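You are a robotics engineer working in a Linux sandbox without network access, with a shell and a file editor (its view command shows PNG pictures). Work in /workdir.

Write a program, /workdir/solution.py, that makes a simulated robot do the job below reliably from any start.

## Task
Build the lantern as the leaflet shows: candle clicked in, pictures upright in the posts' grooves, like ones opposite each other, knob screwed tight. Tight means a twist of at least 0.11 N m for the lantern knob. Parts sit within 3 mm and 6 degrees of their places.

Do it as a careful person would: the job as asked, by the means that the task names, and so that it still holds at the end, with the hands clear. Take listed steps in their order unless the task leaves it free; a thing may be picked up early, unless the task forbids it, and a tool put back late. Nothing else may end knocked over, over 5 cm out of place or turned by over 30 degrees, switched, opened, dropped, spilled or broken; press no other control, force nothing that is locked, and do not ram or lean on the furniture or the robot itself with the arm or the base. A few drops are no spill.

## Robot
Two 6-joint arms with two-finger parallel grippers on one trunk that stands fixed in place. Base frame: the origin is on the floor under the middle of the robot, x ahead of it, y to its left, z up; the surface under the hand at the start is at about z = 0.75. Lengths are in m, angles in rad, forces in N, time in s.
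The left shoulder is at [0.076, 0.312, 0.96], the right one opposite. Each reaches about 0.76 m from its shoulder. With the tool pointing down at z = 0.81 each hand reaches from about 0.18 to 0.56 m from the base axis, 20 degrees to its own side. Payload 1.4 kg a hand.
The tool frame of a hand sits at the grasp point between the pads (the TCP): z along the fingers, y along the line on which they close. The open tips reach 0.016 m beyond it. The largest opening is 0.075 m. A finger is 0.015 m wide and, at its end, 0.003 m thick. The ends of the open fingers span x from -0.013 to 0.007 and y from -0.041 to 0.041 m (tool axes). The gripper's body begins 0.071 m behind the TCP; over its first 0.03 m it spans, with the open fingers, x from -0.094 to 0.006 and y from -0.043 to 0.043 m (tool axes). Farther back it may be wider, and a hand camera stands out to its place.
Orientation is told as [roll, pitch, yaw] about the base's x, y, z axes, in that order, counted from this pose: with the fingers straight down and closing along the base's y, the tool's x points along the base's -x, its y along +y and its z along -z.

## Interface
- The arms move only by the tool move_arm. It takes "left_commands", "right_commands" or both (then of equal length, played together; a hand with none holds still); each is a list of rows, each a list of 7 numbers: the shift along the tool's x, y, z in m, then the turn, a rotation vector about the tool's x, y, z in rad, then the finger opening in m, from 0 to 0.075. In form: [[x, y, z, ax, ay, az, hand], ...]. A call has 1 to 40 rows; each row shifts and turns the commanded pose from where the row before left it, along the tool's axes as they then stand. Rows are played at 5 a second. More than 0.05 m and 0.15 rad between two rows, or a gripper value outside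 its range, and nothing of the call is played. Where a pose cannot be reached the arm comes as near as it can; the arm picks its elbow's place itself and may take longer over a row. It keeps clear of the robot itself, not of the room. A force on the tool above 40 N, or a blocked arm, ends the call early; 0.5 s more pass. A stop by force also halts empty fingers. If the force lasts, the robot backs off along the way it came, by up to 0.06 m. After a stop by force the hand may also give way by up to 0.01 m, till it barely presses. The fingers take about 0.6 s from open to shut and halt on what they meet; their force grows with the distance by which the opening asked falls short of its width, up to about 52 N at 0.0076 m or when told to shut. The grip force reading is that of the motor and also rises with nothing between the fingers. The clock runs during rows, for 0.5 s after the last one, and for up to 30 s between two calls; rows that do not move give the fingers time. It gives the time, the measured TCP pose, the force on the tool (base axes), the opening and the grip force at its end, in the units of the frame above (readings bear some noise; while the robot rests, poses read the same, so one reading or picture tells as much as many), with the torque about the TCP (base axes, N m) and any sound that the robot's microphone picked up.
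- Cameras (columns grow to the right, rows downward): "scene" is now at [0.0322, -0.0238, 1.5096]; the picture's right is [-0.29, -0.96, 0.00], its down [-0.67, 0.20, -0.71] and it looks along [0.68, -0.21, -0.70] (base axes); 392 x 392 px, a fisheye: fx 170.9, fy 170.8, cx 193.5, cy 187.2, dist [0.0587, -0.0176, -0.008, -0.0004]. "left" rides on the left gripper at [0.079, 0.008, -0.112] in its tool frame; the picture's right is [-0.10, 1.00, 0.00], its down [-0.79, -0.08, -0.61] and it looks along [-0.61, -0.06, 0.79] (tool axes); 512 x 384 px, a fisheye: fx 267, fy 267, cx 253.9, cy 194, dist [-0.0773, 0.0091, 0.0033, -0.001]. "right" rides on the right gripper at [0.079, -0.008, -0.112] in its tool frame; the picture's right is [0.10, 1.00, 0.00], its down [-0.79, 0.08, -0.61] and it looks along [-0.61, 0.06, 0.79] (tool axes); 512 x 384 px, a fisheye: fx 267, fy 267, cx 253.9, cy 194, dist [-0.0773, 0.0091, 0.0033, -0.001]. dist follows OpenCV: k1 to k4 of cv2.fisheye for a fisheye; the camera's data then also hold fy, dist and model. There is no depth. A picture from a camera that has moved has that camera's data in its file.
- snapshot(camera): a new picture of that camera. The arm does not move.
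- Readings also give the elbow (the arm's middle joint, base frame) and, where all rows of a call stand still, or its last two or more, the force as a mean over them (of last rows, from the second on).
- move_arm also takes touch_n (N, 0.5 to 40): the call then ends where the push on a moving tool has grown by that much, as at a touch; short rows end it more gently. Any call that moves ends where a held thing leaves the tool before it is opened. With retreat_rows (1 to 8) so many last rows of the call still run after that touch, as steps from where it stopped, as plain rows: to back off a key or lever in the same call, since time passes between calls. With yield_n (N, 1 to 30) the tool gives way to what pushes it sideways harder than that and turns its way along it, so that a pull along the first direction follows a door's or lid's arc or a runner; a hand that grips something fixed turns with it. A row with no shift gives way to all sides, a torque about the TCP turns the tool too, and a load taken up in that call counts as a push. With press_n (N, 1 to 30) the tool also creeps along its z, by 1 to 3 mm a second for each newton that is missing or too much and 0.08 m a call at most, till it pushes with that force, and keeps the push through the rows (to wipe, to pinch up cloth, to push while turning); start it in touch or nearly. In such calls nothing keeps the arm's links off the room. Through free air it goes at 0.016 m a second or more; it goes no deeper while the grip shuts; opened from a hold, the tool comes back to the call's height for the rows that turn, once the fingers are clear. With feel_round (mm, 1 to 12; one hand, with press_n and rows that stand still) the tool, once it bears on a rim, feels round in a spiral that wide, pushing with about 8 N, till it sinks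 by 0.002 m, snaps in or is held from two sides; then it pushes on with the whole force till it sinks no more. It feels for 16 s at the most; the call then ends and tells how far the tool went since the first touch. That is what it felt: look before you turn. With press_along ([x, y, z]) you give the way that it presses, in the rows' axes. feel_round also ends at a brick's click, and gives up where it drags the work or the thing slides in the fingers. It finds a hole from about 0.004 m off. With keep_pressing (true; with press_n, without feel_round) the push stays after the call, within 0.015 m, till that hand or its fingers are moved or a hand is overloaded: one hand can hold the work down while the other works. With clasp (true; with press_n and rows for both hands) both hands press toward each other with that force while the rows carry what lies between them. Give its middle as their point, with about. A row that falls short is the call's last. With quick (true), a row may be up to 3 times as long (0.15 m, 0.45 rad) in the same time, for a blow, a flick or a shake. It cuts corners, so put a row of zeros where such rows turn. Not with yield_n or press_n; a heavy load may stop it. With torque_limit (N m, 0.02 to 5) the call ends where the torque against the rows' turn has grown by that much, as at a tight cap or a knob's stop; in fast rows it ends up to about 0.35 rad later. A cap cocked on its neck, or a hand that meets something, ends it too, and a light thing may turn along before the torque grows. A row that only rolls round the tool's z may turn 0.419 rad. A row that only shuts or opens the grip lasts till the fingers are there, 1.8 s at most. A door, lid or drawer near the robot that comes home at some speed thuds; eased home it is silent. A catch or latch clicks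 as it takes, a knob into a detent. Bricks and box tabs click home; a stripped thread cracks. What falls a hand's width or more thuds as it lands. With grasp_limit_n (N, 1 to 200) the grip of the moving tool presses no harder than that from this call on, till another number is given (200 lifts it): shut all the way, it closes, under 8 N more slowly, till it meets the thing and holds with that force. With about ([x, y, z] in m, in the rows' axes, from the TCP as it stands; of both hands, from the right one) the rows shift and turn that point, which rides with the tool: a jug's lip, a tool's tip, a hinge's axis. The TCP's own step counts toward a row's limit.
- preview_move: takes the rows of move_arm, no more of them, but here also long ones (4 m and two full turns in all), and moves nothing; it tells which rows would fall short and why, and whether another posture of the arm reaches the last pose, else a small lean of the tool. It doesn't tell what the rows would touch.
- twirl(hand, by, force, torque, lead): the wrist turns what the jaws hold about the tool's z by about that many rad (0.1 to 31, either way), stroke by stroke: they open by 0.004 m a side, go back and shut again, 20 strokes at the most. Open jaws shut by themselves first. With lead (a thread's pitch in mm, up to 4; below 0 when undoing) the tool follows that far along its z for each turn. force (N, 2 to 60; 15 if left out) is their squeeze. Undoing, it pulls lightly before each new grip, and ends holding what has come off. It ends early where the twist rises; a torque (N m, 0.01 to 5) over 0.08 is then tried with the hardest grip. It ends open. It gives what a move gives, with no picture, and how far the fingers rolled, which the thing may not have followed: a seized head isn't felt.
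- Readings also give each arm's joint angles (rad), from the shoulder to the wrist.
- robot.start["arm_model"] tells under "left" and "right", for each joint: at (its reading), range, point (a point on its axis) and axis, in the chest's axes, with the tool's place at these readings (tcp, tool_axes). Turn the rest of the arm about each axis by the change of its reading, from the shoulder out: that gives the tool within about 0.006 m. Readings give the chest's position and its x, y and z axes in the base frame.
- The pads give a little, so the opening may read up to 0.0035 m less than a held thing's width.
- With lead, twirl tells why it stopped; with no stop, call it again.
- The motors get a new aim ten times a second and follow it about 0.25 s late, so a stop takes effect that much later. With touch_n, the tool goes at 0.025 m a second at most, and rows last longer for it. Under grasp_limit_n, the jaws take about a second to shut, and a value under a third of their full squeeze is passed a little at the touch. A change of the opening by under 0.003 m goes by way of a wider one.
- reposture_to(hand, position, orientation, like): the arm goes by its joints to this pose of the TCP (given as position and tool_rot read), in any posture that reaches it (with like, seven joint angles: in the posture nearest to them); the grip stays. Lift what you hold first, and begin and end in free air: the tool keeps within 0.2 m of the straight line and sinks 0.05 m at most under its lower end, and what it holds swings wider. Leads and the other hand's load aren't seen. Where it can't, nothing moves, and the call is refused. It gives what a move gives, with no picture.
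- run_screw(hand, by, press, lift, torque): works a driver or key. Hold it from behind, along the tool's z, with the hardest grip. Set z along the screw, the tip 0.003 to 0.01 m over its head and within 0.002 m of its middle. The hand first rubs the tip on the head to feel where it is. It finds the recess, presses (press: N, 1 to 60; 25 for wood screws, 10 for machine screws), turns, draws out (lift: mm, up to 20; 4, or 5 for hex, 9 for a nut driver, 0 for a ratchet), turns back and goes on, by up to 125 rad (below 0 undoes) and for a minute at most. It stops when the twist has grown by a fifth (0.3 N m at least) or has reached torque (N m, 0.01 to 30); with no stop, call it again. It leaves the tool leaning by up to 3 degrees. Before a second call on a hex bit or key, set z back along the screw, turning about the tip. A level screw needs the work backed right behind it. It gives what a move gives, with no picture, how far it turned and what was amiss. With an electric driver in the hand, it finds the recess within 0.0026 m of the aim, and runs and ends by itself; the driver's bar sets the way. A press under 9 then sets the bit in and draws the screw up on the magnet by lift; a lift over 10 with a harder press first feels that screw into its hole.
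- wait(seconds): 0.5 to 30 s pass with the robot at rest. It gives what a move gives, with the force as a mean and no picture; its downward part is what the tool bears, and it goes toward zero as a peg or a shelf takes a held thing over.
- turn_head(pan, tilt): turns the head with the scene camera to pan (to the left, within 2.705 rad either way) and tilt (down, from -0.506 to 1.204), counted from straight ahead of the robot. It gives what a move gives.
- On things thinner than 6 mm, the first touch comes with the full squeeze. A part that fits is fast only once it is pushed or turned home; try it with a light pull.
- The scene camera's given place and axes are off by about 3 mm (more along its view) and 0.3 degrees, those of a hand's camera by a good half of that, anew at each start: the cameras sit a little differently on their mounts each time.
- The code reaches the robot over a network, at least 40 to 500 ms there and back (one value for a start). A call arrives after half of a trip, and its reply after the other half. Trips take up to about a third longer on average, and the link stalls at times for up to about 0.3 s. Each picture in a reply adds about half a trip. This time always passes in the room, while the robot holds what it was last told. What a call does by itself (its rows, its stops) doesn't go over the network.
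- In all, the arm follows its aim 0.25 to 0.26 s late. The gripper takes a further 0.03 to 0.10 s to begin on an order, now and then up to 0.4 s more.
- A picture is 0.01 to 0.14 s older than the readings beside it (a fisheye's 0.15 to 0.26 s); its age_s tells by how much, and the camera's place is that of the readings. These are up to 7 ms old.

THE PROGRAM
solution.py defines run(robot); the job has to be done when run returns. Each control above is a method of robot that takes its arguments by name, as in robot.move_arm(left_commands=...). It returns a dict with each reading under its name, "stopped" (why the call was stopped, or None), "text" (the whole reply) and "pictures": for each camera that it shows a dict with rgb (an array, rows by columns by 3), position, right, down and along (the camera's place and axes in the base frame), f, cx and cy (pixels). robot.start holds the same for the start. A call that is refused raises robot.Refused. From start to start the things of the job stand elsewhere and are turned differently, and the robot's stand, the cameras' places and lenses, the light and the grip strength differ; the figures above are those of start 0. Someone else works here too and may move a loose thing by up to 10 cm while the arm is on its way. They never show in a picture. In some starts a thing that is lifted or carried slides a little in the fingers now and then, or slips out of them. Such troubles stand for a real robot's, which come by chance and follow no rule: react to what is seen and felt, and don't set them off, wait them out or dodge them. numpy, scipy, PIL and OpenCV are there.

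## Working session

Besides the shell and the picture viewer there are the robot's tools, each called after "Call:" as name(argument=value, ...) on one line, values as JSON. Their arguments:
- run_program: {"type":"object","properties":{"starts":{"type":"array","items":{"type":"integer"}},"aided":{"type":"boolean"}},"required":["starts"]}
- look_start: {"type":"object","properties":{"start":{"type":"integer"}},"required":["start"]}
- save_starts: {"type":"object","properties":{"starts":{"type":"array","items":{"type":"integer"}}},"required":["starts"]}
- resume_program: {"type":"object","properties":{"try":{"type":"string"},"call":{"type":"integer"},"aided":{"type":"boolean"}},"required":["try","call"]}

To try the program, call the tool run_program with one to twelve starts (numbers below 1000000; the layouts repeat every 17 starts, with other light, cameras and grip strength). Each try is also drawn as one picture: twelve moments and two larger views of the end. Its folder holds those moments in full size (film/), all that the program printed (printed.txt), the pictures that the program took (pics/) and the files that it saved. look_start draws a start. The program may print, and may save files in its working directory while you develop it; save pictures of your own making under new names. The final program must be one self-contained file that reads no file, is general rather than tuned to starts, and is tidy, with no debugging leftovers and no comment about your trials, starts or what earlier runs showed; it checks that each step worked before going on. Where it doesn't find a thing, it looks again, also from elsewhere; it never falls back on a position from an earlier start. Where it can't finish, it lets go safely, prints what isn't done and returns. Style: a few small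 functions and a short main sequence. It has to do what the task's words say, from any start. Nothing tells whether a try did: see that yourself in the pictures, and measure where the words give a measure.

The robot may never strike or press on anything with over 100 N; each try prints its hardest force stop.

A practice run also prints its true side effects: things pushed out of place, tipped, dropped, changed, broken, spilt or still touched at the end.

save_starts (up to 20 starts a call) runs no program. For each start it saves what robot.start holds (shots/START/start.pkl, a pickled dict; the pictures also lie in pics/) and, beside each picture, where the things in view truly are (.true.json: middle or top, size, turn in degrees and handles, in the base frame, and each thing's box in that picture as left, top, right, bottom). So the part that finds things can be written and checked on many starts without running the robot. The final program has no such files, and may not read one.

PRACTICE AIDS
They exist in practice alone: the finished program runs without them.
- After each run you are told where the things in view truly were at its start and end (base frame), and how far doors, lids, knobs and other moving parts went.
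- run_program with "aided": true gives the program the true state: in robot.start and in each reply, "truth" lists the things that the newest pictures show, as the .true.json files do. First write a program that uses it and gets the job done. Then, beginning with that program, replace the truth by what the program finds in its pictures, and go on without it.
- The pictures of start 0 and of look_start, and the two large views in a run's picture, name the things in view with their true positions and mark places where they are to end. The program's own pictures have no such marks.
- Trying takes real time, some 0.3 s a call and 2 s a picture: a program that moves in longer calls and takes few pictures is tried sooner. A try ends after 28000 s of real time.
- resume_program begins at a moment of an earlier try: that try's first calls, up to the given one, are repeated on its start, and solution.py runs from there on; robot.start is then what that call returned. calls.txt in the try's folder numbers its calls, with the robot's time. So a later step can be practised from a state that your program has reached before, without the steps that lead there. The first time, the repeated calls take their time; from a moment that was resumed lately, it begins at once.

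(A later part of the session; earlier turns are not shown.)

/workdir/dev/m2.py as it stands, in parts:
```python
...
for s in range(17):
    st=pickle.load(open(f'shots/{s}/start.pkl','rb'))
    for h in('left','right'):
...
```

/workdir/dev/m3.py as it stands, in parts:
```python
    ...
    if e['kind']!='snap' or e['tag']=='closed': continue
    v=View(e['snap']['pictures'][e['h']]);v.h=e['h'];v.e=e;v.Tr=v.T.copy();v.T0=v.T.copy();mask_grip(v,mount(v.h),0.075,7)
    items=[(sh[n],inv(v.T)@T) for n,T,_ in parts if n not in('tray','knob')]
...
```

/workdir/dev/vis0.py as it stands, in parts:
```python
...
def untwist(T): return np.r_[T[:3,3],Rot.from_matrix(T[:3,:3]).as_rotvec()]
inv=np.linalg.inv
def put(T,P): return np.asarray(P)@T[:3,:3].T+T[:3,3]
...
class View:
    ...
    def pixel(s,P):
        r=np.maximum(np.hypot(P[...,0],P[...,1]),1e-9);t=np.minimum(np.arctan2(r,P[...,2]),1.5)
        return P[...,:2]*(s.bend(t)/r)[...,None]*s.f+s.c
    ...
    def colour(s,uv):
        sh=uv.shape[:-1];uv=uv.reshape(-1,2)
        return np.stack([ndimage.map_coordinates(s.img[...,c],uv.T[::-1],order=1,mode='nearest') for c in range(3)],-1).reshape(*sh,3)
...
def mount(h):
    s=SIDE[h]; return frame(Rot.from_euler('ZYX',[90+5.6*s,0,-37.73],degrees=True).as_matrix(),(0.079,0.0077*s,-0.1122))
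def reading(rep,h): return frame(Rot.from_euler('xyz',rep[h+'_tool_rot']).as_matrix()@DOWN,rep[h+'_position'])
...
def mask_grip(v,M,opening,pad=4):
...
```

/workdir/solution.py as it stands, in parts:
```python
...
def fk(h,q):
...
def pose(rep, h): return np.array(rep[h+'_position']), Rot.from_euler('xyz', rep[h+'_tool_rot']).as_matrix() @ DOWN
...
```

```bash
cd /workdir; cat dev/vis0.py; cat solution.py | tail -40
```

```text
import numpy as np, cv2, pickle, json
from scipy.spatial.transform import Rotation as Rot
from scipy.spatial import ConvexHull
from scipy import ndimage
np.set_printoptions(precision=4,suppress=True,linewidth=200)
def frame(R=np.eye(3),p=(0,0,0)):
    T=np.eye(4);T[:3,:3]=R;T[:3,3]=p;return T
def at(x,y,z,yaw=0.): return frame(Rot.from_rotvec([0,0,yaw]).as_matrix(),(x,y,z))
def twist(v): return frame(Rot.from_rotvec(v[3:]).as_matrix(),v[:3])
def untwist(T): return np.r_[T[:3,3],Rot.from_matrix(T[:3,:3]).as_rotvec()]
inv=np.linalg.inv
def put(T,P): return np.asarray(P)@T[:3,:3].T+T[:3,3]
def unit(v): return v/np.maximum(np.linalg.norm(v,axis=-1,keepdims=True),1e-12)
def rect(a,b=None,x=0,y=0):
    b=a if b is None else b
    return np.array([[a,b],[-a,b],[-a,-b],[a,-b]])/2+[x,y]
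def disc(d,n=24):
    a=np.arange(n)*2*np.pi/n; return d/2*np.c_[np.cos(a),np.sin(a)]
def lift(poly,z): return np.c_[poly,np.full(len(poly),z)]
class Shape:
    def __init__(s): s.edges=[];s.solids=[]
    def block(s,lo,z0,z1,hi=None,caps=(1,1),sides=1):
        A,B=lift(lo,z0),lift(lo if hi is None else hi,z1)
        return s.hull(A,B,caps,sides)
    def hull(s,A,B,caps=(1,1),sides=1):
        n=len(A);N=unit(np.cross(np.roll(B,-1,0)-A,B-np.roll(A,-1,0)))
        for i in range(n):
            j=(i+1)%n
            if caps[0]: s.edges.append([A[i],A[j],N[i],[0,0,-1]])
            if caps[1]: s.edges.append([B[i],B[j],N[i],[0,0,1]])
            if sides: s.edges.append([A[i],B[i],N[i],N[i-1]])
        s.solids.append(np.unique(ConvexHull(np.r_[A,B]).equations.round(7),axis=0)); return s
    def mark(s,poly,z):
        A=lift(poly,z)
        for i in range(len(A)): s.edges.append([A[i],A[(i+1)%len(A)],[0,0,1],[0,0,1]])
        return s
    def samples(s,gap=0.002,counts=None):
        E=np.array(s.edges,float);L=np.linalg.norm(E[:,1]-E[:,0],axis=1)
        n=np.maximum(1,np.round(L/gap-0.6)).astype(int) if counts is None else counts
        s.counts=n
        idx=np.repeat(np.arange(len(E)),n);f=np.concatenate([(np.arange(k)+1)/(k+1) for k in n])
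        E=E[idx];s.P=E[:,0]+f[:,None]*(E[:,1]-E[:,0]);s.D=unit(E[:,1]-E[:,0]);s.N1=E[:,2];s.N2=E[:,3];s.idx=idx
        d=(s.N1*s.N2).sum(1); s.crease=(d<0.8)|(d>0.99999)
        return s
def hidden(solids,eye,P):
    out=np.zeros(len(P),bool)
    D=P-eye;L=np.linalg.norm(D,axis=1)
    for S in solids:
        a=S[:,:3]@eye+S[:,3]+0.0002;b=D@S[:,:3].T
        with np.errstate(divide='ignore',invalid='ignore'): t=-a/b
        t0=np.where(b<0,t,0).max(1);t1=np.where(b>=0,t,1).min(1)
        out|=np.minimum(t1,1)>np.maximum(t0,0)
    return out
class View:
    def __init__(s,pic):
        s.pic=pic;s.rgb=pic['rgb'];s.img=cv2.GaussianBlur(s.rgb.astype(np.float32),(0,0),0.5)
        U,_,Vt=np.linalg.svd(np.c_[pic['right'],pic['down'],pic['along']])
        s.T=frame(U@Vt,pic['position'])
        s.f=np.array([pic['f'],pic['fy']]);s.c=np.array([pic['cx'],pic['cy']]);s.k=np.array(pic['dist'])
        s.free=np.ones(s.rgb.shape[:2],bool)
    def bend(s,t): t2=t*t;k=s.k; return t*(1+t2*(k[0]+t2*(k[1]+t2*(k[2]+t2*k[3]))))
    def pixel(s,P):
        r=np.maximum(np.hypot(P[...,0],P[...,1]),1e-9);t=np.minimum(np.arctan2(r,P[...,2]),1.5)
        return P[...,:2]*(s.bend(t)/r)[...,None]*s.f+s.c
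    def ray(s,uv):
        m=(np.asarray(uv,float)-s.c)/s.f;d=np.maximum(np.linalg.norm(m,axis=-1),1e-9)
        tt=np.linspace(0,1.5,3000);t=np.interp(d,s.bend(tt),tt)
        return np.concatenate([m*(np.sin(t)/d)[...,None],np.cos(t)[...,None]],-1)
    def colour(s,uv):
        sh=uv.shape[:-1];uv=uv.reshape(-1,2)
        return np.stack([ndimage.map_coordinates(s.img[...,c],uv.T[::-1],order=1,mode='nearest') for c in range(3)],-1).reshape(*sh,3)
def visible(view,items,k):
    """items: (shape, pose in camera). indices of samples of item k that show"""
    sh,T=items[k];eye=inv(T)[:3,3];V=unit(eye-sh.P)
    a,b=(V*sh.N1).sum(1),(V*sh.N2).sum(1)
    ok=((a*b<0)|((a>0)&(b>0)&sh.crease))
    P=put(T,sh.P);uv=view.pixel(P);h,w=view.free.shape
    ok&=(uv[:,0]>3)&(uv[:,0]<w-4)&(uv[:,1]>3)&(uv[:,1]<h-4)&(P[:,2]>0.01)
    i=np.flatnonzero(ok);i=i[view.free[uv[i,1].round().astype(int),uv[i,0].round().astype(int)]]
    for s2,T2 in items:
        if len(i): Ti=inv(T2);i=i[~hidden(s2.solids,Ti[:3,3],put(Ti,P[i]))]
    return i
def normals(view,P,D):
    uv=view.pixel(P);t=unit(view.pixel(P+D*1e-4)-uv);return uv,t[:,::-1]*[-1,1],t
def find_edges(view,uv,n,t,reach):
    s=np.arange(-reach-1.5,reach+1.51,0.5)
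    pr=view.colour(uv[:,None,None]+s[None,:,None,None]*n[:,None,None]+np.array([-1,0,1.])[None,None,:,None]*t[:,None,None]).mean(2)
    g=np.linalg.norm(pr[:,2:]-pr[:,:-2],axis=2);s=s[1:-1]
    lvl=pr[:,1:-1].mean(2)
    peak=(g[:,1:-1]>g[:,:-2])&(g[:,1:-1]>=g[:,2:])
    q=g[:,1:-1]/(g[:,1:-1]+0.15*(lvl[:,1:-1]+20))
    sc=np.where(peak,q*np.exp(-0.5*(s[1:-1]/(0.7*reach))**2),0);j=sc.argmax(1);r=np.arange(len(j))
    a,b,c=g[r,j],g[r,j+1],g[r,j+2]
    off=s[j+1]+0.25*(a-c)/np.minimum(a-2*b+c,-1e-6)
    w=np.where(sc[r,j]>0,q[r,j],0)
    return np.where(w>0,off,0),w**2
def grip_mask(view,side,opening):
    pass
def draw(view,items,scale=3,crop=True,col=(0,255,255),gain=1.5):
    im=cv2.resize(np.clip(view.rgb[...,::-1]*gain,0,255).astype(np.uint8),None,fx=scale,fy=scale,interpolation=cv2.INTER_CUBIC);al=[]
    for k,(sh,T) in enumerate(items):
        uv=view.pixel(put(T,sh.P[visible(view,items,k)]));al.append(uv)
        for u in (uv+0.5)*scale-0.5: cv2.circle(im,tuple((u*16).round().astype(int)),10,col,-1,cv2.LINE_AA,4)
    return im
# ---------------- parts
DIM=dict(b_foot=0.132,b_step=0.008,b_top=0.120,b_h=0.022,b_hole=0.0086,b_pitch=0.096,b_ro=0.041,b_ri=0.035,b_rh=0.030,
 p_w=0.016,p_lo=0.012,p_sh=0.114,p_len=0.123,p_ten=0.008,p_gw=0.004,p_gd=0.004,p_tip=0.005,p_ch=0.1215,
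 f_w=0.116,f_t=0.010,f_hole=0.009,f_pitch=0.096,f_win=0.026,f_wp=0.044,f_m=0.014,f_mh=0.075,f_s=0.006,f_h=0.089,
 L_w=0.146,L_t=0.002,L_c=0.034,L_z=0.022,L_h=0.036,L_hole=0.015,
 S_w=0.094,S_t=0.002,S_c=0.026,S_z=0.018,S_h=0.030,S_hole=0.015,
 c_d=0.034,c_h=0.034,k_d=0.02,k_z=0.014,k_D=0.028,k_zD=0.022,k_top=0.031,k_dt=0.006,
 n_w=0.083,n_t=0.003,n_h=0.1,r_w=0.28,r_d=0.23,r_t=0.003,r_bw=0.03,r_bl=0.2,r_bh=0.02,r_by=-0.085,t_w=0.30,t_d=0.32,t_h=0.011)
CORN=[(1,1),(-1,1),(-1,-1),(1,-1)]
def make(name,d):
    s=Shape();g=type('D',(),d)
    if name=='base':
        s.block(rect(g.b_foot),0,g.b_step).block(rect(g.b_top),g.b_step,g.b_h).block(disc(g.b_ro),g.b_h,g.b_rh).mark(disc(g.b_ri),g.b_rh)
        for a,b in CORN: s.mark(rect(g.b_hole,None,a*g.b_pitch/2,b*g.b_pitch/2),g.b_h)
    if name=='post':
        h,w,e=g.p_w/2,g.p_gw/2,g.p_w/2-g.p_gd
        poly=np.array([[h,h],[w,h],[w,e],[-w,e],[-w,h],[-h,h],[-h,-h],[h,-h],[h,-w],[e,-w],[e,w],[h,w]])
        s.block(poly,g.p_lo,g.p_sh).block(rect(g.p_ten),g.p_sh,g.p_ch,caps=(1,0)).block(rect(g.p_ten),g.p_ch,g.p_len,rect(g.p_tip),caps=(0,1)).block(rect(g.p_ten),0,g.p_lo,caps=(1,0))
    if name=='frame':
        s.block(rect(g.f_w),0,g.f_t).block(rect(g.f_m),g.f_t,g.f_mh).block(disc(g.f_s,12),g.f_mh,g.f_h)
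        for a,b in CORN: s.mark(rect(g.f_hole,None,a*g.f_pitch/2,b*g.f_pitch/2),g.f_t).mark(rect(g.f_win,None,a*g.f_wp/2,b*g.f_wp/2),g.f_t)
    if name in('large','small'):
        w,t,c,z,h,hole=[d[name[0].upper()+'_'+k] for k in('w','t','c','z','h','hole')]
        s.block(rect(w),0,t,caps=(1,1),sides=0).block(rect(c),z,h).mark(rect(hole),h).block(rect(w),t,z*0.6,rect(c),caps=(0,0),sides=0)
    if name=='candle': s.block(disc(g.c_d),0,g.c_h)
    if name=='knob': s.block(disc(g.k_d),0,g.k_z,caps=(1,0)).block(disc(g.k_d),g.k_z,g.k_zD,disc(g.k_D),caps=(0,1)).block(disc(g.k_D),g.k_zD,g.k_top,disc(g.k_dt),caps=(0,0))
    if name=='panel': s.block(rect(g.n_w,g.n_t),0,g.n_h)
    if name=='rack': s.block(rect(g.r_d,g.r_w),0,g.r_t,sides=0).block(rect(g.r_bw,g.r_bl,-g.r_by,-0.022),g.r_t,g.r_bh)
    if name=='tray': s.block(rect(g.t_w,g.t_d),0,g.t_h,caps=(0,1),sides=0); s.solids=[]
    return s
NAMES={'lantern base':'base','lantern post':'post','blossom panel':'panel','fish panel':'panel','top frame':'frame','large roof':'large','small roof':'small','plastic candle':'candle','lantern knob':'knob','lantern parts rack':'rack','lantern parts tray':'tray'}
def truth_parts(th):
    return [(NAMES[t['name']],at(*t['centre'][:2],t['foot_top_z'][0],np.radians(t['yaw']))) for t in th if t['name'] in NAMES]
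DOWN=np.diag([-1.,1,-1]);SIDE={'left':1,'right':-1}
def mount(h):
    s=SIDE[h]; return frame(Rot.from_euler('ZYX',[90+5.6*s,0,-37.73],degrees=True).as_matrix(),(0.079,0.0077*s,-0.1122))
def reading(rep,h): return frame(Rot.from_euler('xyz',rep[h+'_tool_rot']).as_matrix()@DOWN,rep[h+'_position'])
FING=dict(z0=0.016,z1=-0.005,z2=-0.03,z3=-0.055,z4=-0.069,
 n0=0.005,n1=0.006,n2=0.007,n3=0.009,n4=0.010, f0=-0.008,f1=-0.025,f2=-0.046,f3=-0.075,f4=-0.094,
 o0=0.003,o1=0.008,o2=0.016,o3=0.026,o4=0.028,i0=0,i1=0,i2=0,i3=0.00,i4=0.00)
DIM.update(FING)
def make_finger(d,sg):
    s=Shape()
    def ring(k):
        n,f,o,i=[d[c+str(k)] for c in'nfoi']
        P=np.array([[n,o],[f,o],[f,i],[n,i]])
        return lift(P if sg>0 else (P*[1,-1])[::-1],d['z%d'%k])
    for k in range(4): s.hull(ring(k+1),ring(k),caps=(0,k==0))
    return s
_make=make
def make(name,d):
    if name=='fingP': return make_finger(d,1)
    if name=='fingN': return make_finger(d,-1)
    return _make(name,d)
def bundle(views,parts,free,dim,reaches,campri=(0.01,0.1),partpri=(0.001,0.01),verbose=True,dimpri=0.004,silonly=False):
    """views: list of View with .T (world pose), parts: list of [name,T]; view.parts optional subset"""
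    names=sorted({n for n,*_ in parts});T0=[v.T0 if hasattr(v,'T0') else v.T.copy() for v in views];P0=[p[2] if len(p)>2 else p[1].copy() for p in parts];d0=dict(dim)
    nv,npart=len(views),len(parts);N=6*nv+6*npart+len(free)
    for reach in reaches:
        sh={n:make(n,dim).samples() for n in names}
        dP={n:[(make(n,{**dim,k:dim[k]+1e-4}).samples(counts=sh[n].counts).P-sh[n].P)/1e-4 for k in free] for n in names}
        H=np.zeros((N,N));g=np.zeros(N);stat={}
        for a,v in enumerate(views):
            ids=getattr(v,'parts',range(npart));Ti=inv(v.T)
            items=[(sh[parts[k][0]],Ti@parts[k][1]) for k in ids];v.items=items
            for kk,k in enumerate(ids):
                s,T=items[kk];i=visible(v,items,kk);name=parts[k][0]
                if silonly: V=unit(inv(T)[:3,3]-s.P[i]);i=i[(V*s.N1[i]).sum(1)*(V*s.N2[i]).sum(1)<0]
                if len(i)<5: continue
                P=put(T,s.P[i]);uv,n,t=normals(v,P,s.D[i]@T[:3,:3].T);off,w=find_edges(v,uv,n,t,reach)
                G=np.stack([((v.pixel(P+e*1e-5)-uv)*n).sum(1)/1e-5 for e in np.eye(3)],1)
                w=w/(1+(off/(0.25*reach))**2)*(0.2 if name in('tray','rack') else 1)/4
                Gl=G@T[:3,:3]
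                J=np.c_[-G,-np.cross(P,G),Gl,np.cross(s.P[i],Gl),np.array([(d[i]*Gl).sum(1) for d in dP[name]]).reshape(len(free),len(i)).T]
                ix=np.r_[6*a:6*a+6,6*nv+6*k:6*nv+6*k+6,N-len(free):N].astype(int)
                H[np.ix_(ix,ix)]+=J.T@(J*w[:,None]);g[ix]+=J.T@(w*off)
                stat.setdefault(name,[]).extend(np.abs(off[w>0.01]))
        pri=np.r_[np.tile(np.repeat(campri,3),nv),np.concatenate([[partpri[0],partpri[0],0.0002,*([0.02]*2 if n in('panel',) else [0.003]*2 if n=='post' else [1e-4]*2),partpri[1]] if not n.startswith('fing') else [1e-6]*6 for n,*_ in parts]),[dimpri]*len(free)]
        r0=np.r_[np.concatenate([untwist(inv(a)@v.T) for a,v in zip(T0,views)]),np.concatenate([untwist(inv(a)@p[1]) for a,p in zip(P0,parts)]),[dim[k]-d0[k] for k in free]]
        x=np.linalg.solve(H+np.diag(pri**-2),g-r0/pri**2)
        for a,v in enumerate(views): v.T=v.T@twist(x[6*a:6*a+6])
        for k,p in enumerate(parts): p[1]=p[1]@twist(x[6*nv+6*k:6*nv+6*k+6])
        for j,k in enumerate(free): dim[k]+=x[N-len(free)+j]
    if verbose:
        sd=np.sqrt(np.diag(inv(H+np.diag(pri**-2))))
        print({k:round(float(np.median(v)),2) for k,v in stat.items()})
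        print(' '.join(f'{k}={dim[k]*1000:.2f}({sd[N-len(free)+j]*1000:.2f})' for j,k in enumerate(free)))
def load_dim():
    try: DIM.update(json.load(open('/workdir/dev/dim.json')))
    except FileNotFoundError: pass
def save_dim(): json.dump(DIM,open('/workdir/dev/dim.json','w'))
def mask_grip(v,M,opening,pad=4):
    m=np.zeros(v.rgb.shape[:2],np.uint8);d=DIM
    for sg in(1,-1):
        rings=[[[d[a+str(k)],sg*(opening/2+d[b+str(k)]),d['z%d'%k]] for a in'nf' for b in'oi'] for k in range(5)]
        for k in range(4):
            uv=v.pixel(put(inv(M),rings[k]+rings[k+1]));cv2.fillConvexPoly(m,cv2.convexHull(uv.round().astype(np.int32)),1)
    m[264:,95:420]=1
    m=cv2.dilate(m,cv2.getStructuringElement(cv2.MORPH_ELLIPSE,(2*pad+1,)*2))
    yy,xx=np.indices(m.shape);v.free=(m==0)&(np.hypot(xx-v.c[0],yy-v.c[1])<265)
def coarse(v,items,rng=30):
    """image shift that best lays the model's edges on the picture's"""
    g=cv2.GaussianBlur(v.img,(0,0),1.2);gx,gy=np.gradient(g,axis=1),np.gradient(g,axis=0);lv=g.mean(2)+20
    U=[];Nn=[]
    for k,(s,T) in enumerate(items):
        i=visible(v,items,k)[::2];uv,n,_=normals(v,put(T,s.P[i]),s.D[i]@T[:3,:3].T);U.append(uv);Nn.append(n)
    U=np.vstack(U);Nn=np.vstack(Nn);rays=v.ray(U);best=(-1,None)
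    ang=(np.arctan2(Nn[:,1],Nn[:,0])/np.pi*8).round().astype(int)%8
    maps=np.array([np.linalg.norm(gx*np.cos(a)+gy*np.sin(a),axis=2) for a in np.arange(8)*np.pi/8]);maps=maps/(maps+0.08*lv)*v.free
    st=2.5/267;r=np.arange(-rng/267,rng/267,st)
    for c in np.arange(-0.06,0.061,0.02):
        W=np.array([[a,b,c] for a in r for b in r]);Q=np.einsum('kij,nj->kni',Rot.from_rotvec(W).as_matrix(),rays)
        uv=v.pixel(Q).round().astype(int);sc=maps[ang[None],uv[...,1].clip(0,383),uv[...,0].clip(0,511)].mean(1)
        if sc.max()>best[0]: best=(sc.max(),W[sc.argmax()])
    return best
def crop(v,ks,sc=3,size=(200,160),gain=1.5):
    im=draw(v,v.items,sc,gain=gain);c=v.pixel(np.mean([put(v.items[k][1],v.items[k][0].P).mean(0) for k in ks],0))
    x=int(np.clip(c[0]-size[0]/2,0,512-size[0]));y=int(np.clip(c[1]-size[1]/2,0,384-size[1]))
    return im[y*sc:(y+size[1])*sc,x*sc:(x+size[0])*sc][::-1,::-1]
def score(v,items):
    out=[]
    for k,(s,T) in enumerate(items):
        i=visible(v,items,k)
        if len(i)<5: continue
        uv,n,t=normals(v,put(T,s.P[i]),s.D[i]@T[:3,:3].T);off,w=find_edges(v,uv,n,t,2);out.append(w*np.exp(-off**2/1.0))
    return np.concatenate(out).mean()
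    return rows
LOG=[]
class Arm:
    def __init__(s, robot, h):
        s.robot, s.h = robot, h
        s.rep = robot.start
        s.p, s.R = pose(s.rep, h); s.grip = 0.075; s.quiet=False
    def resync(s): s.p, s.R = pose(s.rep, s.h)
    def go(s, p, R=None, grip=None, step=0.04, nmin=1, still=1, **kw):
        p = np.array(p, float); R = s.R if R is None else R
        if margin(s.h,p,R)<0.02:
            print('UNREACHABLE', s.h, p, ik(s.h,p,R)); return None
        if grip is not None: s.grip = grip
        rows = rows_between(s.p, s.R, p, R, s.grip, step, nmin=nmin) + [[0,0,0,0,0,0,s.grip]]*still
        s.rep = s.robot.move_arm(**{s.h+'_commands': rows}, **kw)
        s.p, s.R = p, R
        q, Q = pose(s.rep, s.h)
        LOG.append(dict(kind='move',h=s.h,p=p,R=R,rep=s.rep))
        extra=[l for l in s.rep['text'].split('\n') if not l.startswith(('t:','left_','right_','chest','head','left j','right j'))]
        if not s.quiet or extra: print(s.h, 't', s.rep['t'], 'cmd', p, 'err', ((q-p)*1000).round(1), np.degrees(Rot.from_matrix(Q@R.T).as_rotvec()).round(1), 'F', s.rep[s.h+'_wrist_force'], 'open', s.rep[s.h+'_opening'], s.rep[s.h+'_grasp_force'], extra)
        return s.rep
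    def snap(s, cam=None, tag=''):
        r = s.robot.snapshot(camera=cam or s.h)
        LOG.append(dict(kind='snap',h=cam or s.h,rep=s.rep,snap=r,tag=tag,p=s.p,R=s.R))
        return r
    def view(s,p,yaw,tilt,tag='',grip=None):
        if s.go(p,tool(rad(yaw),rad(tilt)),grip=grip,still=2): return s.snap(tag=tag)
def thing(rep, name): return [t for t in rep['truth'] if t['name']==name]
def save(): pickle.dump(LOG, open('log.pkl','wb'))
def run(robot):
    L, R = Arm(robot,'left'), Arm(robot,'right'); L.quiet=R.quiet=True
    for A in (L,R):
        s=SIDE[A.h];A.go([0.16,0.60*s,1.0],tool(1.2*s,0.3))
    robot.turn_head(pan=-0.15,tilt=1.0)
    r=L.snap('scene');th=list(r['truth'])
    rack=np.mean([t['centre'] for t in thing(r,'lantern post')],0)+[0.022,0.085,0];tray=rack+[0,-0.5,0]
    L.view([rack[0]-0.10,rack[1]-0.04,0.98],-25,20,'s');L.view([rack[0]-0.04,rack[1]-0.07,0.96],-75,15,'s')
    L.go([0.25,0.40,1.0],tool(0.3,0.3))
    R.view([tray[0]-0.08,tray[1]+0.05,0.98],15,20,'s');R.view([tray[0]-0.06,tray[1]+0.16,0.96],70,15,'s')
    save()
```

```bash
cd /workdir; ls runs/007_start0/pics runs/004_start1/pics | head -60; cat dev/mont.py; python3 dev/mont.py dev/a.png 2 1.5 runs/007_start2/pics/*left*.png runs/007_start2/pics/*right*.png
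```

```text
runs/004_start1/pics:
000_left.json
000_left.png
000_right.json
000_right.png
000_scene.json
000_scene.png
005_right.json
005_right.png
007_right.json
007_right.png
009_right.json
009_right.png
012_right.json
012_right.png
014_right.json
014_right.png
019_right.json
019_right.png
022_right.json
022_right.png
024_right.json
024_right.png
027_right.json
027_right.png
030_right.json
030_right.png
033_right.json
033_right.png
035_right.json
035_right.png
039_right.json
039_right.png
041_right.json
041_right.png
044_right.json
044_right.png
049_right.json
049_right.png
051_right.json
051_right.png
053_right.json
053_right.png
060_left.json
060_left.png
062_left.json
062_left.png
067_left.json
067_left.png
069_left.json
069_left.png
074_left.json
074_left.png
078_left.json
078_left.png
082_left.json
082_left.png
084_left.json
084_left.png
088_right.json
import sys,cv2,numpy as np
def montage(files,out,cols=3,scale=1,rot=True):
    ims=[]
    for f in files:
        im=cv2.imread(f) if isinstance(f,str) else f
        if rot and im.shape[1]==512: im=im[::-1,::-1].copy()
        if im.shape[:2]==(392,392): im=cv2.copyMakeBorder(im[4:-4],0,0,60,60,0)
        im=cv2.resize(im,None,fx=scale,fy=scale,interpolation=cv2.INTER_CUBIC)
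        if isinstance(f,str): cv2.putText(im,f.split('/')[-1][:-4],(3,14),0,0.5,(0,255,255),1)
        ims.append(im)
    while len(ims)%cols: ims.append(np.zeros_like(ims[0]))
    cv2.imwrite(out,np.vstack([np.hstack(ims[i:i+cols]) for i in range(0,len(ims),cols)]))
if __name__=='__main__':
    montage(sys.argv[4:],sys.argv[1],int(sys.argv[2]),float(sys.argv[3]))
```

```bash
cd /workdir; ls runs/007_start2/pics; python3 dev/mont.py dev/a.png 2 1.4 $(ls runs/007_start2/pics/*.png | grep -v 000_ | grep -v scene)
```

```text
000_left.json
000_left.png
000_right.json
000_right.png
000_scene.json
000_scene.png
005_scene.json
005_scene.png
007_left.json
007_left.png
010_left.json
010_left.png
014_right.json
014_right.png
016_right.json
016_right.png
```

View /workdir/dev/a.png

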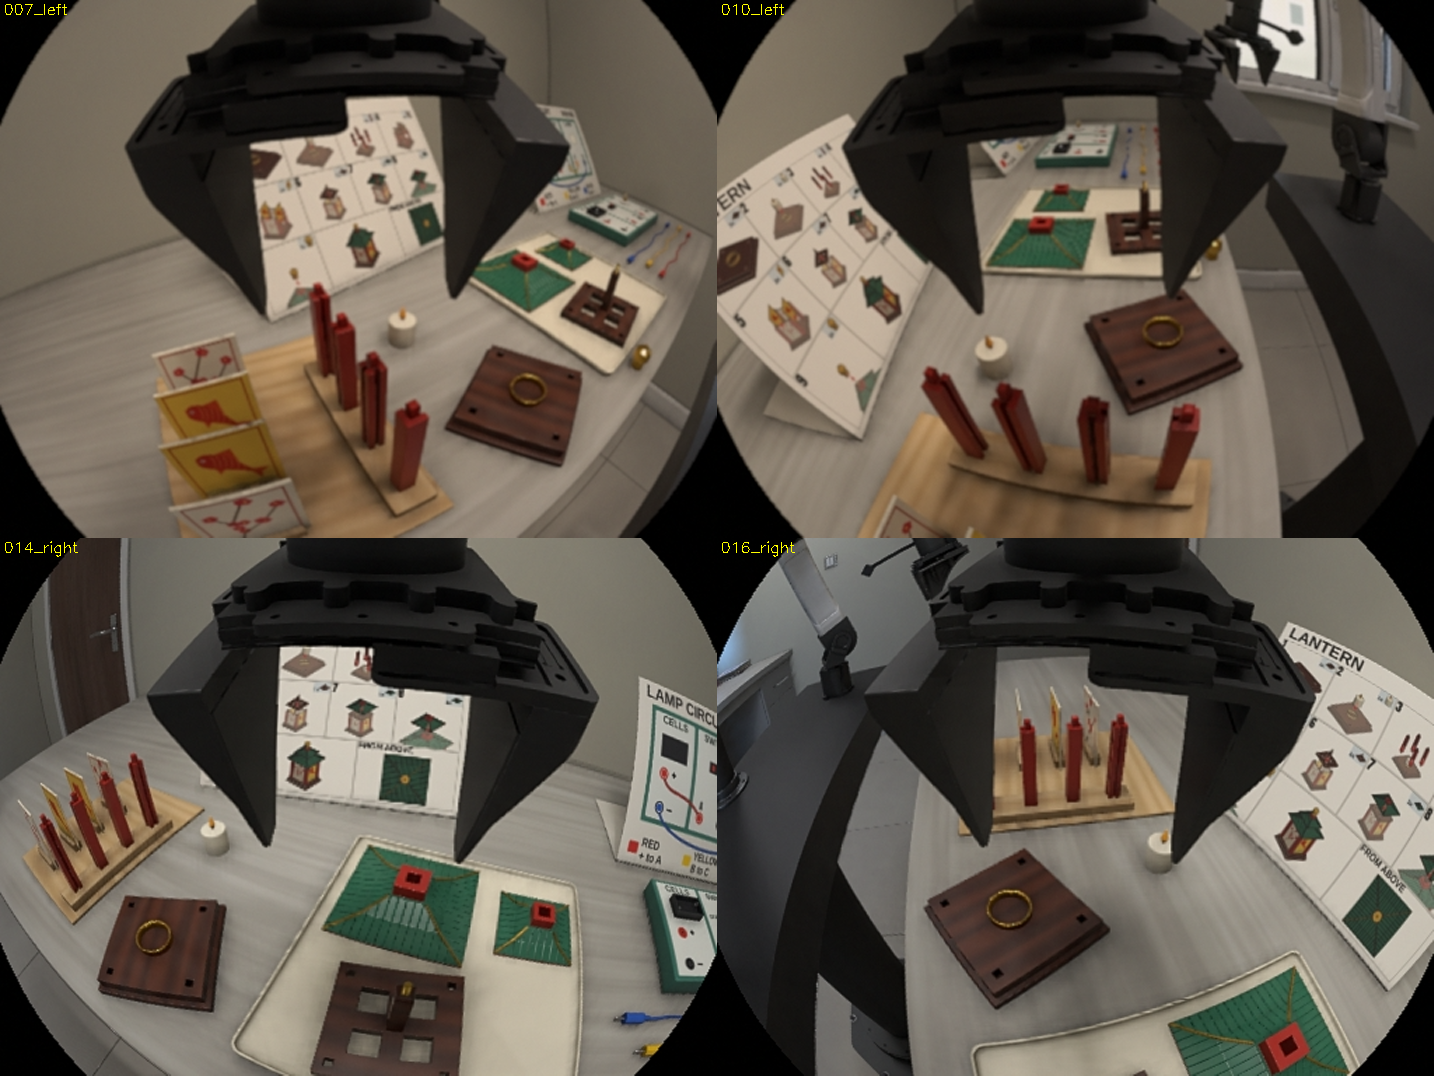

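```bash
cd /workdir; cat > dev/f1.py <<'E'
from vis0 import *
import kin,glob
for s in range(17):
    st=pickle.load(open(f'shots/{s}/start.pkl','rb'));th={}
    for f in glob.glob(f'shots/{s}/pics/*.true.json'):
        j=json.load(open(f));j=j if isinstance(j,list) else j.get('things',j)
        for t in j: th[(t['name'],tuple(t['centre']))]=t
    th=list(th.values());g=lambda n:[t for t in th if t['name']==n]
    v=View(st['pictures']['scene'])
    posts=np.array([t['centre'] for t in g('lantern post')]);rack=g('lantern parts rack');tray=g('lantern parts tray');b=g('lantern base')[0]
    ed=[]
    for y in(0.1,0.0,-0.08):
        xs=np.arange(0.1,0.45,0.002);P=np.c_[xs,xs*0+y,xs*0+0.75];c=v.colour(v.pixel(put(inv(v.T),P))).mean(1);d=np.diff(c);i=np.flatnonzero(d>0.5*d.max())
        ed.append(xs[d.argmax()])
    print(s,'edge',np.round(ed,3),'rack',rack and (rack[0]['centre'][:2],rack[0]['yaw']),'tray',tray and (tray[0]['centre'][:2],tray[0]['yaw']),'base',b['centre'][:2],b['yaw'],'postyaw',[t['yaw'] for t in sorted(g('lantern post'),key=lambda t:t['centre'][0])])
E
python3 dev/f1.py; python3 - <<'E'
import pickle
st=pickle.load(open('/workdir/shots/0/start.pkl','rb'));p=st['pictures']['left'];print({k:v for k,v in p.items() if k!='rgb'});print([k for k in st])
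E
```

```text
0 edge [0.342 0.34  0.34 ] rack ([0.545, 0.22], -90.0) tray ([0.533, -0.257], -94.0) base [0.566, -0.003] 171.0 postyaw [-90.0, 90.0, 0.0, -180.0]
1 edge [0.188 0.188 0.42 ] rack ([0.409, 0.231], -91.0) tray ([0.4, -0.28], -90.0) base [0.355, -0.03] 79.0 postyaw [-91.0, 89.0, -1.0, 179.0]
2 edge [0.236 0.234 0.236] rack ([0.445, 0.082], -93.0) tray ([0.45, -0.43], -90.0) base [0.346, -0.16] 27.0 postyaw [-93.0, 87.0, -3.0, 177.0]
3 edge [0.286 0.284 0.286] rack ([0.486, 0.123], -92.0) tray ([0.488, -0.372], -89.0) base [0.404, -0.109] 64.0 postyaw [-92.0, 88.0, -2.0, 178.0]
4 edge [0.186 0.186 0.186] rack ([0.406, 0.237], -83.0) tray ([0.404, -0.268], -91.0) base [0.448, -0.022] -85.0 postyaw [-83.0, 97.0, 7.0, -173.0]
5 edge [0.186 0.186 0.188] rack ([0.388, 0.074], -93.0) tray ([0.381, -0.428], -90.0) base [0.343, -0.16] 33.0 postyaw [-93.0, 87.0, -3.0, 177.0]
6 edge [0.286 0.288 0.286] rack ([0.506, 0.134], -93.0) tray ([0.497, -0.369], -89.0) base [0.6, -0.096] -167.0 postyaw [-93.0, 87.0, -3.0, 177.0]
7 edge [0.238 0.238 0.236] rack ([0.445, 0.17], -90.0) tray ([0.45, -0.33], -90.0) base [0.337, -0.053] -95.0 postyaw [-90.0, 90.0, 0.0, -180.0]
8 edge [0.336 0.338 0.338] rack [] tray ([0.526, -0.255], -92.0) base [0.445, -0.001] -85.0 postyaw [-93.0, 87.0, -3.0, 177.0]
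9 edge [0.294 0.446 0.29 ] rack [] tray [] base [0.561, -0.014] 38.0 postyaw [-90.0, 90.0, 0.0, -180.0]
10 edge [0.286 0.282 0.286] rack ([0.506, 0.238], -88.0) tray ([0.494, -0.262], -86.0) base [0.601, -0.004] 78.0 postyaw [-88.0, 92.0, 2.0, -178.0]
11 edge [0.288 0.286 0.288] rack ([0.506, 0.229], -91.0) tray ([0.485, -0.263], -82.0) base [0.548, 0.008] -70.0 postyaw [-91.0, 89.0, -1.0, 179.0]
12 edge [0.236 0.236 0.234] rack [] tray ([0.447, -0.372], -95.0) base [0.388, -0.1] -65.0 postyaw [-89.0, 91.0, 1.0, -179.0]
13 edge [0.236 0.236 0.238] rack ([0.452, 0.175], -89.0) tray ([0.438, -0.331], -83.0) base [0.403, -0.046] 116.0 postyaw [-89.0, 91.0, 1.0, -178.0]
14 edge [0.24  0.238 0.24 ] rack ([0.445, 0.12], -90.0) tray ([0.45, -0.38], -90.0) base [0.36, -0.105] 112.0 postyaw [-90.0, 90.0, 0.0, -180.0]
15 edge [0.196 0.196 0.196] rack ([0.395, 0.12], -90.0) tray ([0.408, -0.384], -89.0) base [0.418, -0.123] -93.0 postyaw [-90.0, 90.0, 0.0, -180.0]
16 edge [0.23  0.228 0.232] rack ([0.425, 0.139], -87.0) tray ([0.436, -0.355], -87.0) base [0.507, -0.09] -81.0 postyaw [-87.0, 93.0, 3.0, -177.0]
{'position': array([0.1651, 0.4908, 1.0806]), 'right': array([0.0867, 0.9962, 0.0082]), 'down': array([ 0.7907, -0.0738,  0.6077]), 'along': array([ 0.606 , -0.0462, -0.7941]), 'f': 267.0, 'cx': 253.9, 'cy': 194.0, 'fy': 267.0, 'dist': array([-0.0773,  0.0091,  0.0033, -0.001 ]), 'model': 'fisheye', 'age_s': 0.249}
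['stopped', 'text', 't', 'left_position', 'left_tool_rot', 'left_wrist_force', 'left_torque', 'left_opening', 'left_grasp_force', 'left_joint angles', 'left_elbow', 'right_position', 'right_tool_rot', 'right_wrist_force', 'right_torque', 'right_opening', 'right_grasp_force', 'right_joint angles', 'right_elbow', 'chest position', 'chest axes', 'head pan, tilt', 'pictures', 'arm_model']
```

```bash
cd /workdir; cat > dev/f2.py <<'E'
from vis0 import *
import kin,glob
M=[]
for s in range(17):
    st=pickle.load(open(f'shots/{s}/start.pkl','rb'))
    M.append([untwist(inv(mount(h))@inv(reading(st,h))@View(st['pictures'][h]).T)*1000 for h in('left','right')])
print(np.mean(M,0),np.std(M,0))
print([ (pickle.load(open(f'shots/{s}/start.pkl','rb'))['pictures']['left']['f'],pickle.load(open(f'shots/{s}/start.pkl','rb'))['pictures']['left']['cx']) for s in range(5)])
# table colour per picture
for s in (0,2,4,5,7,9,10,15):
    L=pickle.load(open(f'runs/007_start{s}/log.pkl','rb'));out=[]
    for e in L:
        if e['kind']!='snap':continue
        v=View(e['snap']['pictures'][e['h']])
        if e['h']!='scene': mask_grip(v,mount(e['h']),0.075)
        P=np.array([[x,y,0.75] for x in np.arange(0.35,0.62,0.01) for y in np.arange(-0.6,0.6,0.01)]);Q=put(inv(v.T),P);uv=v.pixel(Q).round().astype(int)
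        h,w=v.free.shape;ok=(uv[:,0]>0)&(uv[:,0]<w)&(uv[:,1]>0)&(uv[:,1]<h)&(Q[:,2]>0);uv=uv[ok];uv=uv[v.free[uv[:,1],uv[:,0]]]
        c=v.img[uv[:,1],uv[:,0]];f=np.log(c+3);ch=f-f[:,1:2];m=np.median(ch,0)
        for _ in range(5): k=np.abs(ch-m).max(1)<0.08;m=np.median(ch[k],0)
        out.append(e['h'][0]+str(np.median(c[k],0).round().astype(int)))
    print(s,*out)
E
python3 dev/f2.py
```

```text
[[ 0.0514  0.5794 -0.6288 -0.0171  0.4485  0.1961]
 [-0.0653 -0.5242  0.8136 -0.1802  0.0387  0.2492]] [[0.6969 0.5392 0.5052 0.9864 0.8786 0.8095]
 [0.7817 0.5556 0.337  1.1973 0.9859 1.0301]]
[(267.0, 253.9), (267.0, 253.9), (267.0, 253.9), (267.0, 253.9), (267.0, 253.9)]
0 s[138 127 112] l[125 114 102] l[142 130 117] r[146 131 114] r[155 138 119]
2 s[150 146 134] l[145 131 114] l[148 135 119] r[139 133 122] r[136 131 120]
4 s[136 128 114] l[63 60 53] l[77 73 65] r[143 131 116] r[126 115 101]
5 s[144 131 116] l[130 126 116] l[151 147 134] r[136 123 107] r[150 136 119]
7 s[130 125 111] l[122 117 104] l[145 139 125] r[151 139 121] r[136 106  72]
9 s[116 109 100] l[128 124 115] l[145 140 130] r[128 120 107] r[125  99  69]
10 s[120 111  99] l[148 140 129] l[148 140 129] r[135 127 114] r[134 126 113]
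15 s[147 134 116] l[129 127 116] l[145 142 130] r[138 130 119] r[148 141 128]
```

```bash
mkdir -p /workdir/src; cd /workdir
cat > src/a_geometry.py <<'E'
"""Builds the lantern kit with two arms.

Every part has a block model. The models are fitted to the pictures, and one Kalman filter keeps
the poses of the parts together with the errors of the arms and cameras. Grips and paths are
planned on these models, and every step is checked by a new look.
"""
import functools
import itertools

import cv2
import numpy as np
from numpy.linalg import inv, norm
from scipy import ndimage
from scipy.spatial import ConvexHull
from scipy.spatial.transform import Rotation

MM, DEG = 1e-3, np.pi / 180
TABLE = 0.75
OPEN = 0.075
SIDE = {'left': 1, 'right': -1}
RNG = np.random.default_rng(0)


class Failed(Exception):
    """A step did not work."""


# ---------------------------------------------------------------- poses

def turn(axis, angle):
    """Rotation about x, y or z (0, 1, 2) as a 4 x 4 pose."""
    T, i, j = np.eye(4), (axis + 1) % 3, (axis + 2) % 3
    T[i, i] = T[j, j] = np.cos(angle)
    T[j, i], T[i, j] = np.sin(angle), -np.sin(angle)
    return T


def at(x=0.0, y=0.0, z=0.0, yaw=0.0):
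    T = turn(2, yaw)
    T[:3, 3] = x, y, z
    return T


def twist(v):
    """The pose with shift v[:3] and rotation vector v[3:]."""
    T = at(*v[:3])
    T[:3, :3] = cv2.Rodrigues(np.array(v[3:], float))[0]
    return T


def untwist(T):
    return np.r_[T[:3, 3], Rotation.from_matrix(T[:3, :3]).as_rotvec()]


def adjoint(T):
    """Carries a small motion from the axes of T to those that T is given in."""
    A = np.kron(np.eye(2), T[:3, :3])
    A[:3, 3:] = np.cross(T[:3, 3], T[:3, :3].T).T
    return A


def put(T, points):
    return np.asarray(points) @ T[:3, :3].T + T[:3, 3]


def unit(v):
    return v / np.maximum(norm(v, axis=-1, keepdims=True), 1e-12)


def heading(T):
    return np.arctan2(T[1, 0], T[0, 0])


def wrap(angle, period=2 * np.pi):
    return (angle + period / 2) % period - period / 2


def spread(*sigmas):
    """Covariance of a pose from its standard errors in mm (x, y, z) and degrees (about x, y, z)."""
    return np.diag((np.array(sigmas) * np.repeat([MM, DEG], 3)) ** 2)


# ---------------------------------------------------------------- kinematics

DOWN = np.diag([-1.0, 1, -1, 1])
JOINT_LOW = np.array([-2.58, -1.535, 0.45, -1.535, 0.035, -2.059])
JOINT_HIGH = np.array([3.02, 2.059, 3.054, 1.535, 3.106, 2.059])


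def forward(side, q):
    """Tool pose at the joint angles q, with a point on each joint's axis and its direction."""
    links = [(2, -side * q[0], (0.06, 0.3 * side, 0.96), -side), (1, q[1], (0.02, 0, 0), 1),
             (1, q[2] - np.pi / 2, (0, 0, 0.264), 1), (1, q[3] - np.pi / 2, (0.245, 0, 0.06), 1),
             (0, side * (q[4] - np.pi / 2), (0, 0, -0.074), side), (2, side * q[5], (0, 0, 0), side)]
    T, points, axes = np.eye(4), [], []
    for axis, angle, offset, sense in links:
        T = T @ at(*offset) @ turn(axis, angle)
        points.append(T[:3, 3])
        axes.append(sense * T[:3, axis])
    return T @ DOWN @ at(0.044, 0, 0.1663), np.array(points), np.array(axes)


def backward(side, T):
    """Joint angles for a tool pose; out of reach, the elbow comes out straight."""
    wrist = put(T, [-0.044, 0, -0.1663]) - [0.06, 0.3 * side, 0.96]
    azimuth = np.arctan2(wrist[1], wrist[0])
    Q = turn(2, -azimuth) @ T
    pitch, out = np.arctan2(Q[0, 2], -Q[2, 2]), np.arcsin(np.clip(Q[1, 2], -1, 1))
    u, v = norm(wrist[:2]) - 0.02 - 0.074 * np.sin(pitch), wrist[2] + 0.074 * np.cos(pitch)
    upper, fore = 0.264, np.hypot(0.245, 0.06)
    bend = np.arccos(np.clip((u * u + v * v - upper ** 2 - fore ** 2) / (2 * upper * fore), -1, 1))
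    shoulder = np.arctan2(u, v) - np.arctan2(fore * np.sin(bend), upper + fore * np.cos(bend))
    elbow = bend + np.arctan2(0.06, 0.245)
    roll = heading(turn(0, -out) @ turn(1, pitch) @ Q @ DOWN)
    return np.array([-side * azimuth, shoulder, elbow, np.pi - pitch - shoulder - elbow,
                     np.pi / 2 + side * out, side * roll])


def leeway(q):
    """How far the joints are from their ends, the elbow from being nearly straight."""
    return min((q - JOINT_LOW).min(), (JOINT_HIGH - q).min())


def tool(x, y, z, yaw, tilt):
    """Tool pose whose fingers point down, and forward by tilt in the direction yaw."""
    return at(x, y, z, yaw) @ turn(1, -tilt) @ DOWN
E
cat > src/b_shapes.py <<'E'


# ---------------------------------------------------------------- models of the things (mm)

# colour against the table's: mean and deviation of log red/green, log blue/green and log green
COLOURS = {'brown': ((0.42, 0.06, -1.15), (0.16, 0.12, 0.45)), 'red': ((1.0, 0.0, -1.2), (0.35, 0.16, 0.5)),
           'green': ((-0.7, -0.1, -0.6), (0.33, 0.16, 0.45)), 'brass': ((0.2, -0.85, -0.5), (0.14, 0.35, 0.6)),
           'yellow': ((0.25, -1.2, -0.25), (0.16, 0.45, 0.4)), 'white': ((0.0, 0.0, 0.3), (0.06, 0.07, 0.17)),
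           'wood': ((0.19, -0.3, -0.05), (0.07, 0.1, 0.3)), 'cream': ((0.0, -0.08, 0.35), (0.05, 0.06, 0.17)),
           'black': ((0.0, 0.05, -1.7), (0.1, 0.12, 0.5))}
CORNERS = np.array([(1, 1), (-1, 1), (-1, -1), (1, -1)])


def box(length, width=None, x=0, y=0):
    return CORNERS * [length / 2, (width or length) / 2] + [x, y]


def disc(diameter, sides=24):
    angles = np.arange(sides) * 2 * np.pi / sides
    return diameter / 2 * np.c_[np.cos(angles), np.sin(angles)]


def block(colour, outline, z0, z1, top=None, sharp='lus'):
    """A prism or frustum; sharp tells which of its edges show: lower, upper, side."""
    A, B = (np.c_[o, np.full(len(o), z)] * MM for o, z in ((outline, z0), (outline if top is None else top, z1)))
    A2, B2 = np.roll(A, -1, 0), np.roll(B, -1, 0)
    faces, up = unit(np.cross(B2 - A, B - A2)), np.tile([0, 0, 1.0], (len(A), 1))
    kinds = {'l': (A, A2, faces, -up), 'u': (B, B2, faces, up), 's': (A, B, faces, np.roll(faces, 1, 0))}
    edges = [(*edge, colour, kind in sharp) for kind in kinds for edge in zip(*kinds[kind])]
    return edges, np.unique(ConvexHull(np.r_[A, B]).equations.round(6), axis=0)


def hole(outline, z):
    A = np.c_[outline, np.full(len(outline), z)] * MM
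    return [(a, b, (0, 0, 1), (0, 0, 1), 'black', True) for a, b in zip(A, np.roll(A, -1, 0))], None


class Shape:
    """Convex solids, and points along their edges with the edge's direction and its two faces."""

    def __init__(self, *pieces, step=2 * MM):
        self.solids = [solid for _, solid in pieces if solid is not None]
        start, end, face1, face2, colour, sharp = map(np.array, zip(*(e for edges, _ in pieces for e in edges)))
        counts = np.maximum(1, np.round(norm(end - start, axis=1) / step - 0.6)).astype(int)
        i = np.repeat(np.arange(len(counts)), counts)
        share = np.concatenate([np.arange(1, n + 1) / (n + 1) for n in counts])
        self.points = start[i] + share[:, None] * (end - start)[i]
        self.along, self.face1, self.face2 = unit(end - start)[i], face1[i], face2[i]
        self.colour, self.sharp = np.array([list(COLOURS).index(c) for c in colour])[i], sharp[i]
        bend = (self.face1 * self.face2).sum(1)
        self.crease = (bend < 0.8) | (bend > 0.99999)
        self.middle = (self.points.min(0) + self.points.max(0)) / 2
        self.radius = norm(self.points - self.middle, axis=1).max()

    def distance(self, points):
        """Roughly how far each point lies outside (below 0: inside)."""
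        return np.min([(points @ s[:, :3].T + s[:, 3]).max(1) for s in self.solids], axis=0)

    def hides(self, eye, points, margin):
        hidden = np.zeros(len(points), bool)
        for s in self.solids:
            height, rate = s[:, :3] @ eye + s[:, 3] - margin, (points - eye) @ s[:, :3].T + 1e-12
            cut = -height / rate
            hidden |= np.where(rate > 0, cut, 1).min(1).clip(None, 1) > np.where(rate < 0, cut, 0).max(1).clip(0)
        return hidden


def roof(width, eave, collar, z0, z1):
    return Shape(block('green', box(width), 0, eave, sharp='lu'), block('green', box(width), eave, 0.6 * z0, box(collar), ''),
                 block('red', box(collar), z0, z1), hole(box(14.6), z1))


@functools.lru_cache(None)
def hand_shape(opening):
    """Fingers, body, wrist and camera in the tool's axes, at an opening in mm."""
    levels = [(-69, 8, -94, 22), (-55, 10, -75, 21), (-30, 7.5, -36, 13.6), (-5, 5, -21.4, 8), (15.5, 6.5, -5.5, 3)]
    pieces = [block('black', box(100, 86, -44), -101, -71), block('black', box(75, 75, -44), -200, -101),
              block('black', box(46, 50, 90), -155, -118)]
    for sign in (1, -1):
        rings = [(box(near - far, thick, (near + far) / 2, sign * (opening + thick) / 2), z) for z, near, far, thick in levels]
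        pieces += [block('black', a, z0, z1, b) for (a, z0), (b, z1) in zip(rings, rings[1:])]
    return Shape(*pieces, step=5 * MM)


PITCH = 46.1
POST_SECTION = np.array([(8, 8), (2, 8), (2, 4), (-2, 4), (-2, 8), (-8, 8), (-8, -8), (8, -8), (8, -2), (4, -2), (4, 2), (8, 2)])
SHAPES = {
    'base': Shape(block('brown', box(132), 0, 8), block('brown', box(120), 8, 21), block('brass', disc(41), 21, 30),
                  hole(disc(36.8), 30), *(hole(box(7.6) + PITCH * c, 21) for c in CORNERS)),
    'candle': Shape(block('white', disc(34), 0, 33), block('yellow', disc(8, 8), 36, 52, disc(3, 8), 's')),
    'post': Shape(block('red', POST_SECTION, 12, 112), block('red', box(6.8), 0, 12, sharp='s'),
                  block('red', box(6.8), 112, 121.3, sharp='s'), block('red', box(6.8), 121.3, 123, box(5.5), 'u')),
    'blossom panel': Shape(block('white', box(83, 3), 0, 100)),
    'fish panel': Shape(block('yellow', box(83, 3), 0, 100)),
    'top frame': Shape(block('brown', box(116), 0, 11), block('brown', box(13.6), 11, 75), block('brass', disc(4.5, 12), 75, 89),
                       *(hole(box(size) + pitch * c, 11) for size, pitch in ((7.6, PITCH), (25, 21.6)) for c in CORNERS)),
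    'large roof': roof(146, 2, 34, 22, 36),
    'small roof': roof(94, 1, 26, 18, 30),
    'knob': Shape(block('brass', disc(20), 0, 14, sharp='ls'), block('brass', disc(20), 14, 22, disc(28), 's'),
                  block('brass', disc(28), 22, 30, disc(25), 'us'), block('brass', disc(25), 30, 38, disc(8), 'us')),
    'rack': Shape(block('wood', box(230, 280), 0, 4, sharp='u'), block('wood', box(205, 39, -22, -85), 4, 20), step=5 * MM),
    'tray': Shape(block('cream', box(320, 300), 0, 4, sharp='u'), step=5 * MM),
}
E
cat > dev/col.py <<'E'
import sys,pickle
exec(open('src/a_geometry.py').read()+open('src/b_shapes.py').read())
import vis0,kin
q=np.array([0.3,0.5,1.2,0.8,1.3,0.4])
for h in SIDE: T=forward(SIDE[h],q)[0];print(abs(T-kin.fk(h,q)[0]).max(),abs(backward(SIDE[h],T)-q).max())
views,parts,D=pickle.load(open('dev/b4c.pkl','rb'))
print([p[0] for p in parts]);print({k:len(s.points) for k,s in SHAPES.items()},len(hand_shape(75).points))
for p in parts:
    if p[0] in('rack','tray'): print(p[0],untwist(p[1]).round(4))
E
python3 dev/col.py
```

```text
0.0 2.220446049250313e-16
0.0 2.220446049250313e-16
['base', 'post', 'post', 'post', 'post', 'panel', 'panel', 'panel', 'panel', 'frame', 'large', 'small', 'candle', 'knob', 'rack', 'tray']
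{'base': 1316, 'candle': 552, 'post': 752, 'blossom panel': 364, 'fish panel': 364, 'top frame': 984, 'large roof': 1268, 'small roof': 844, 'knob': 624, 'rack': 604, 'tray': 492} 1000
rack [ 0.4095  0.2316  0.75    0.     -0.     -1.587 ]
tray [ 0.3993 -0.2803  0.7499  0.     -0.     -1.5724]
```

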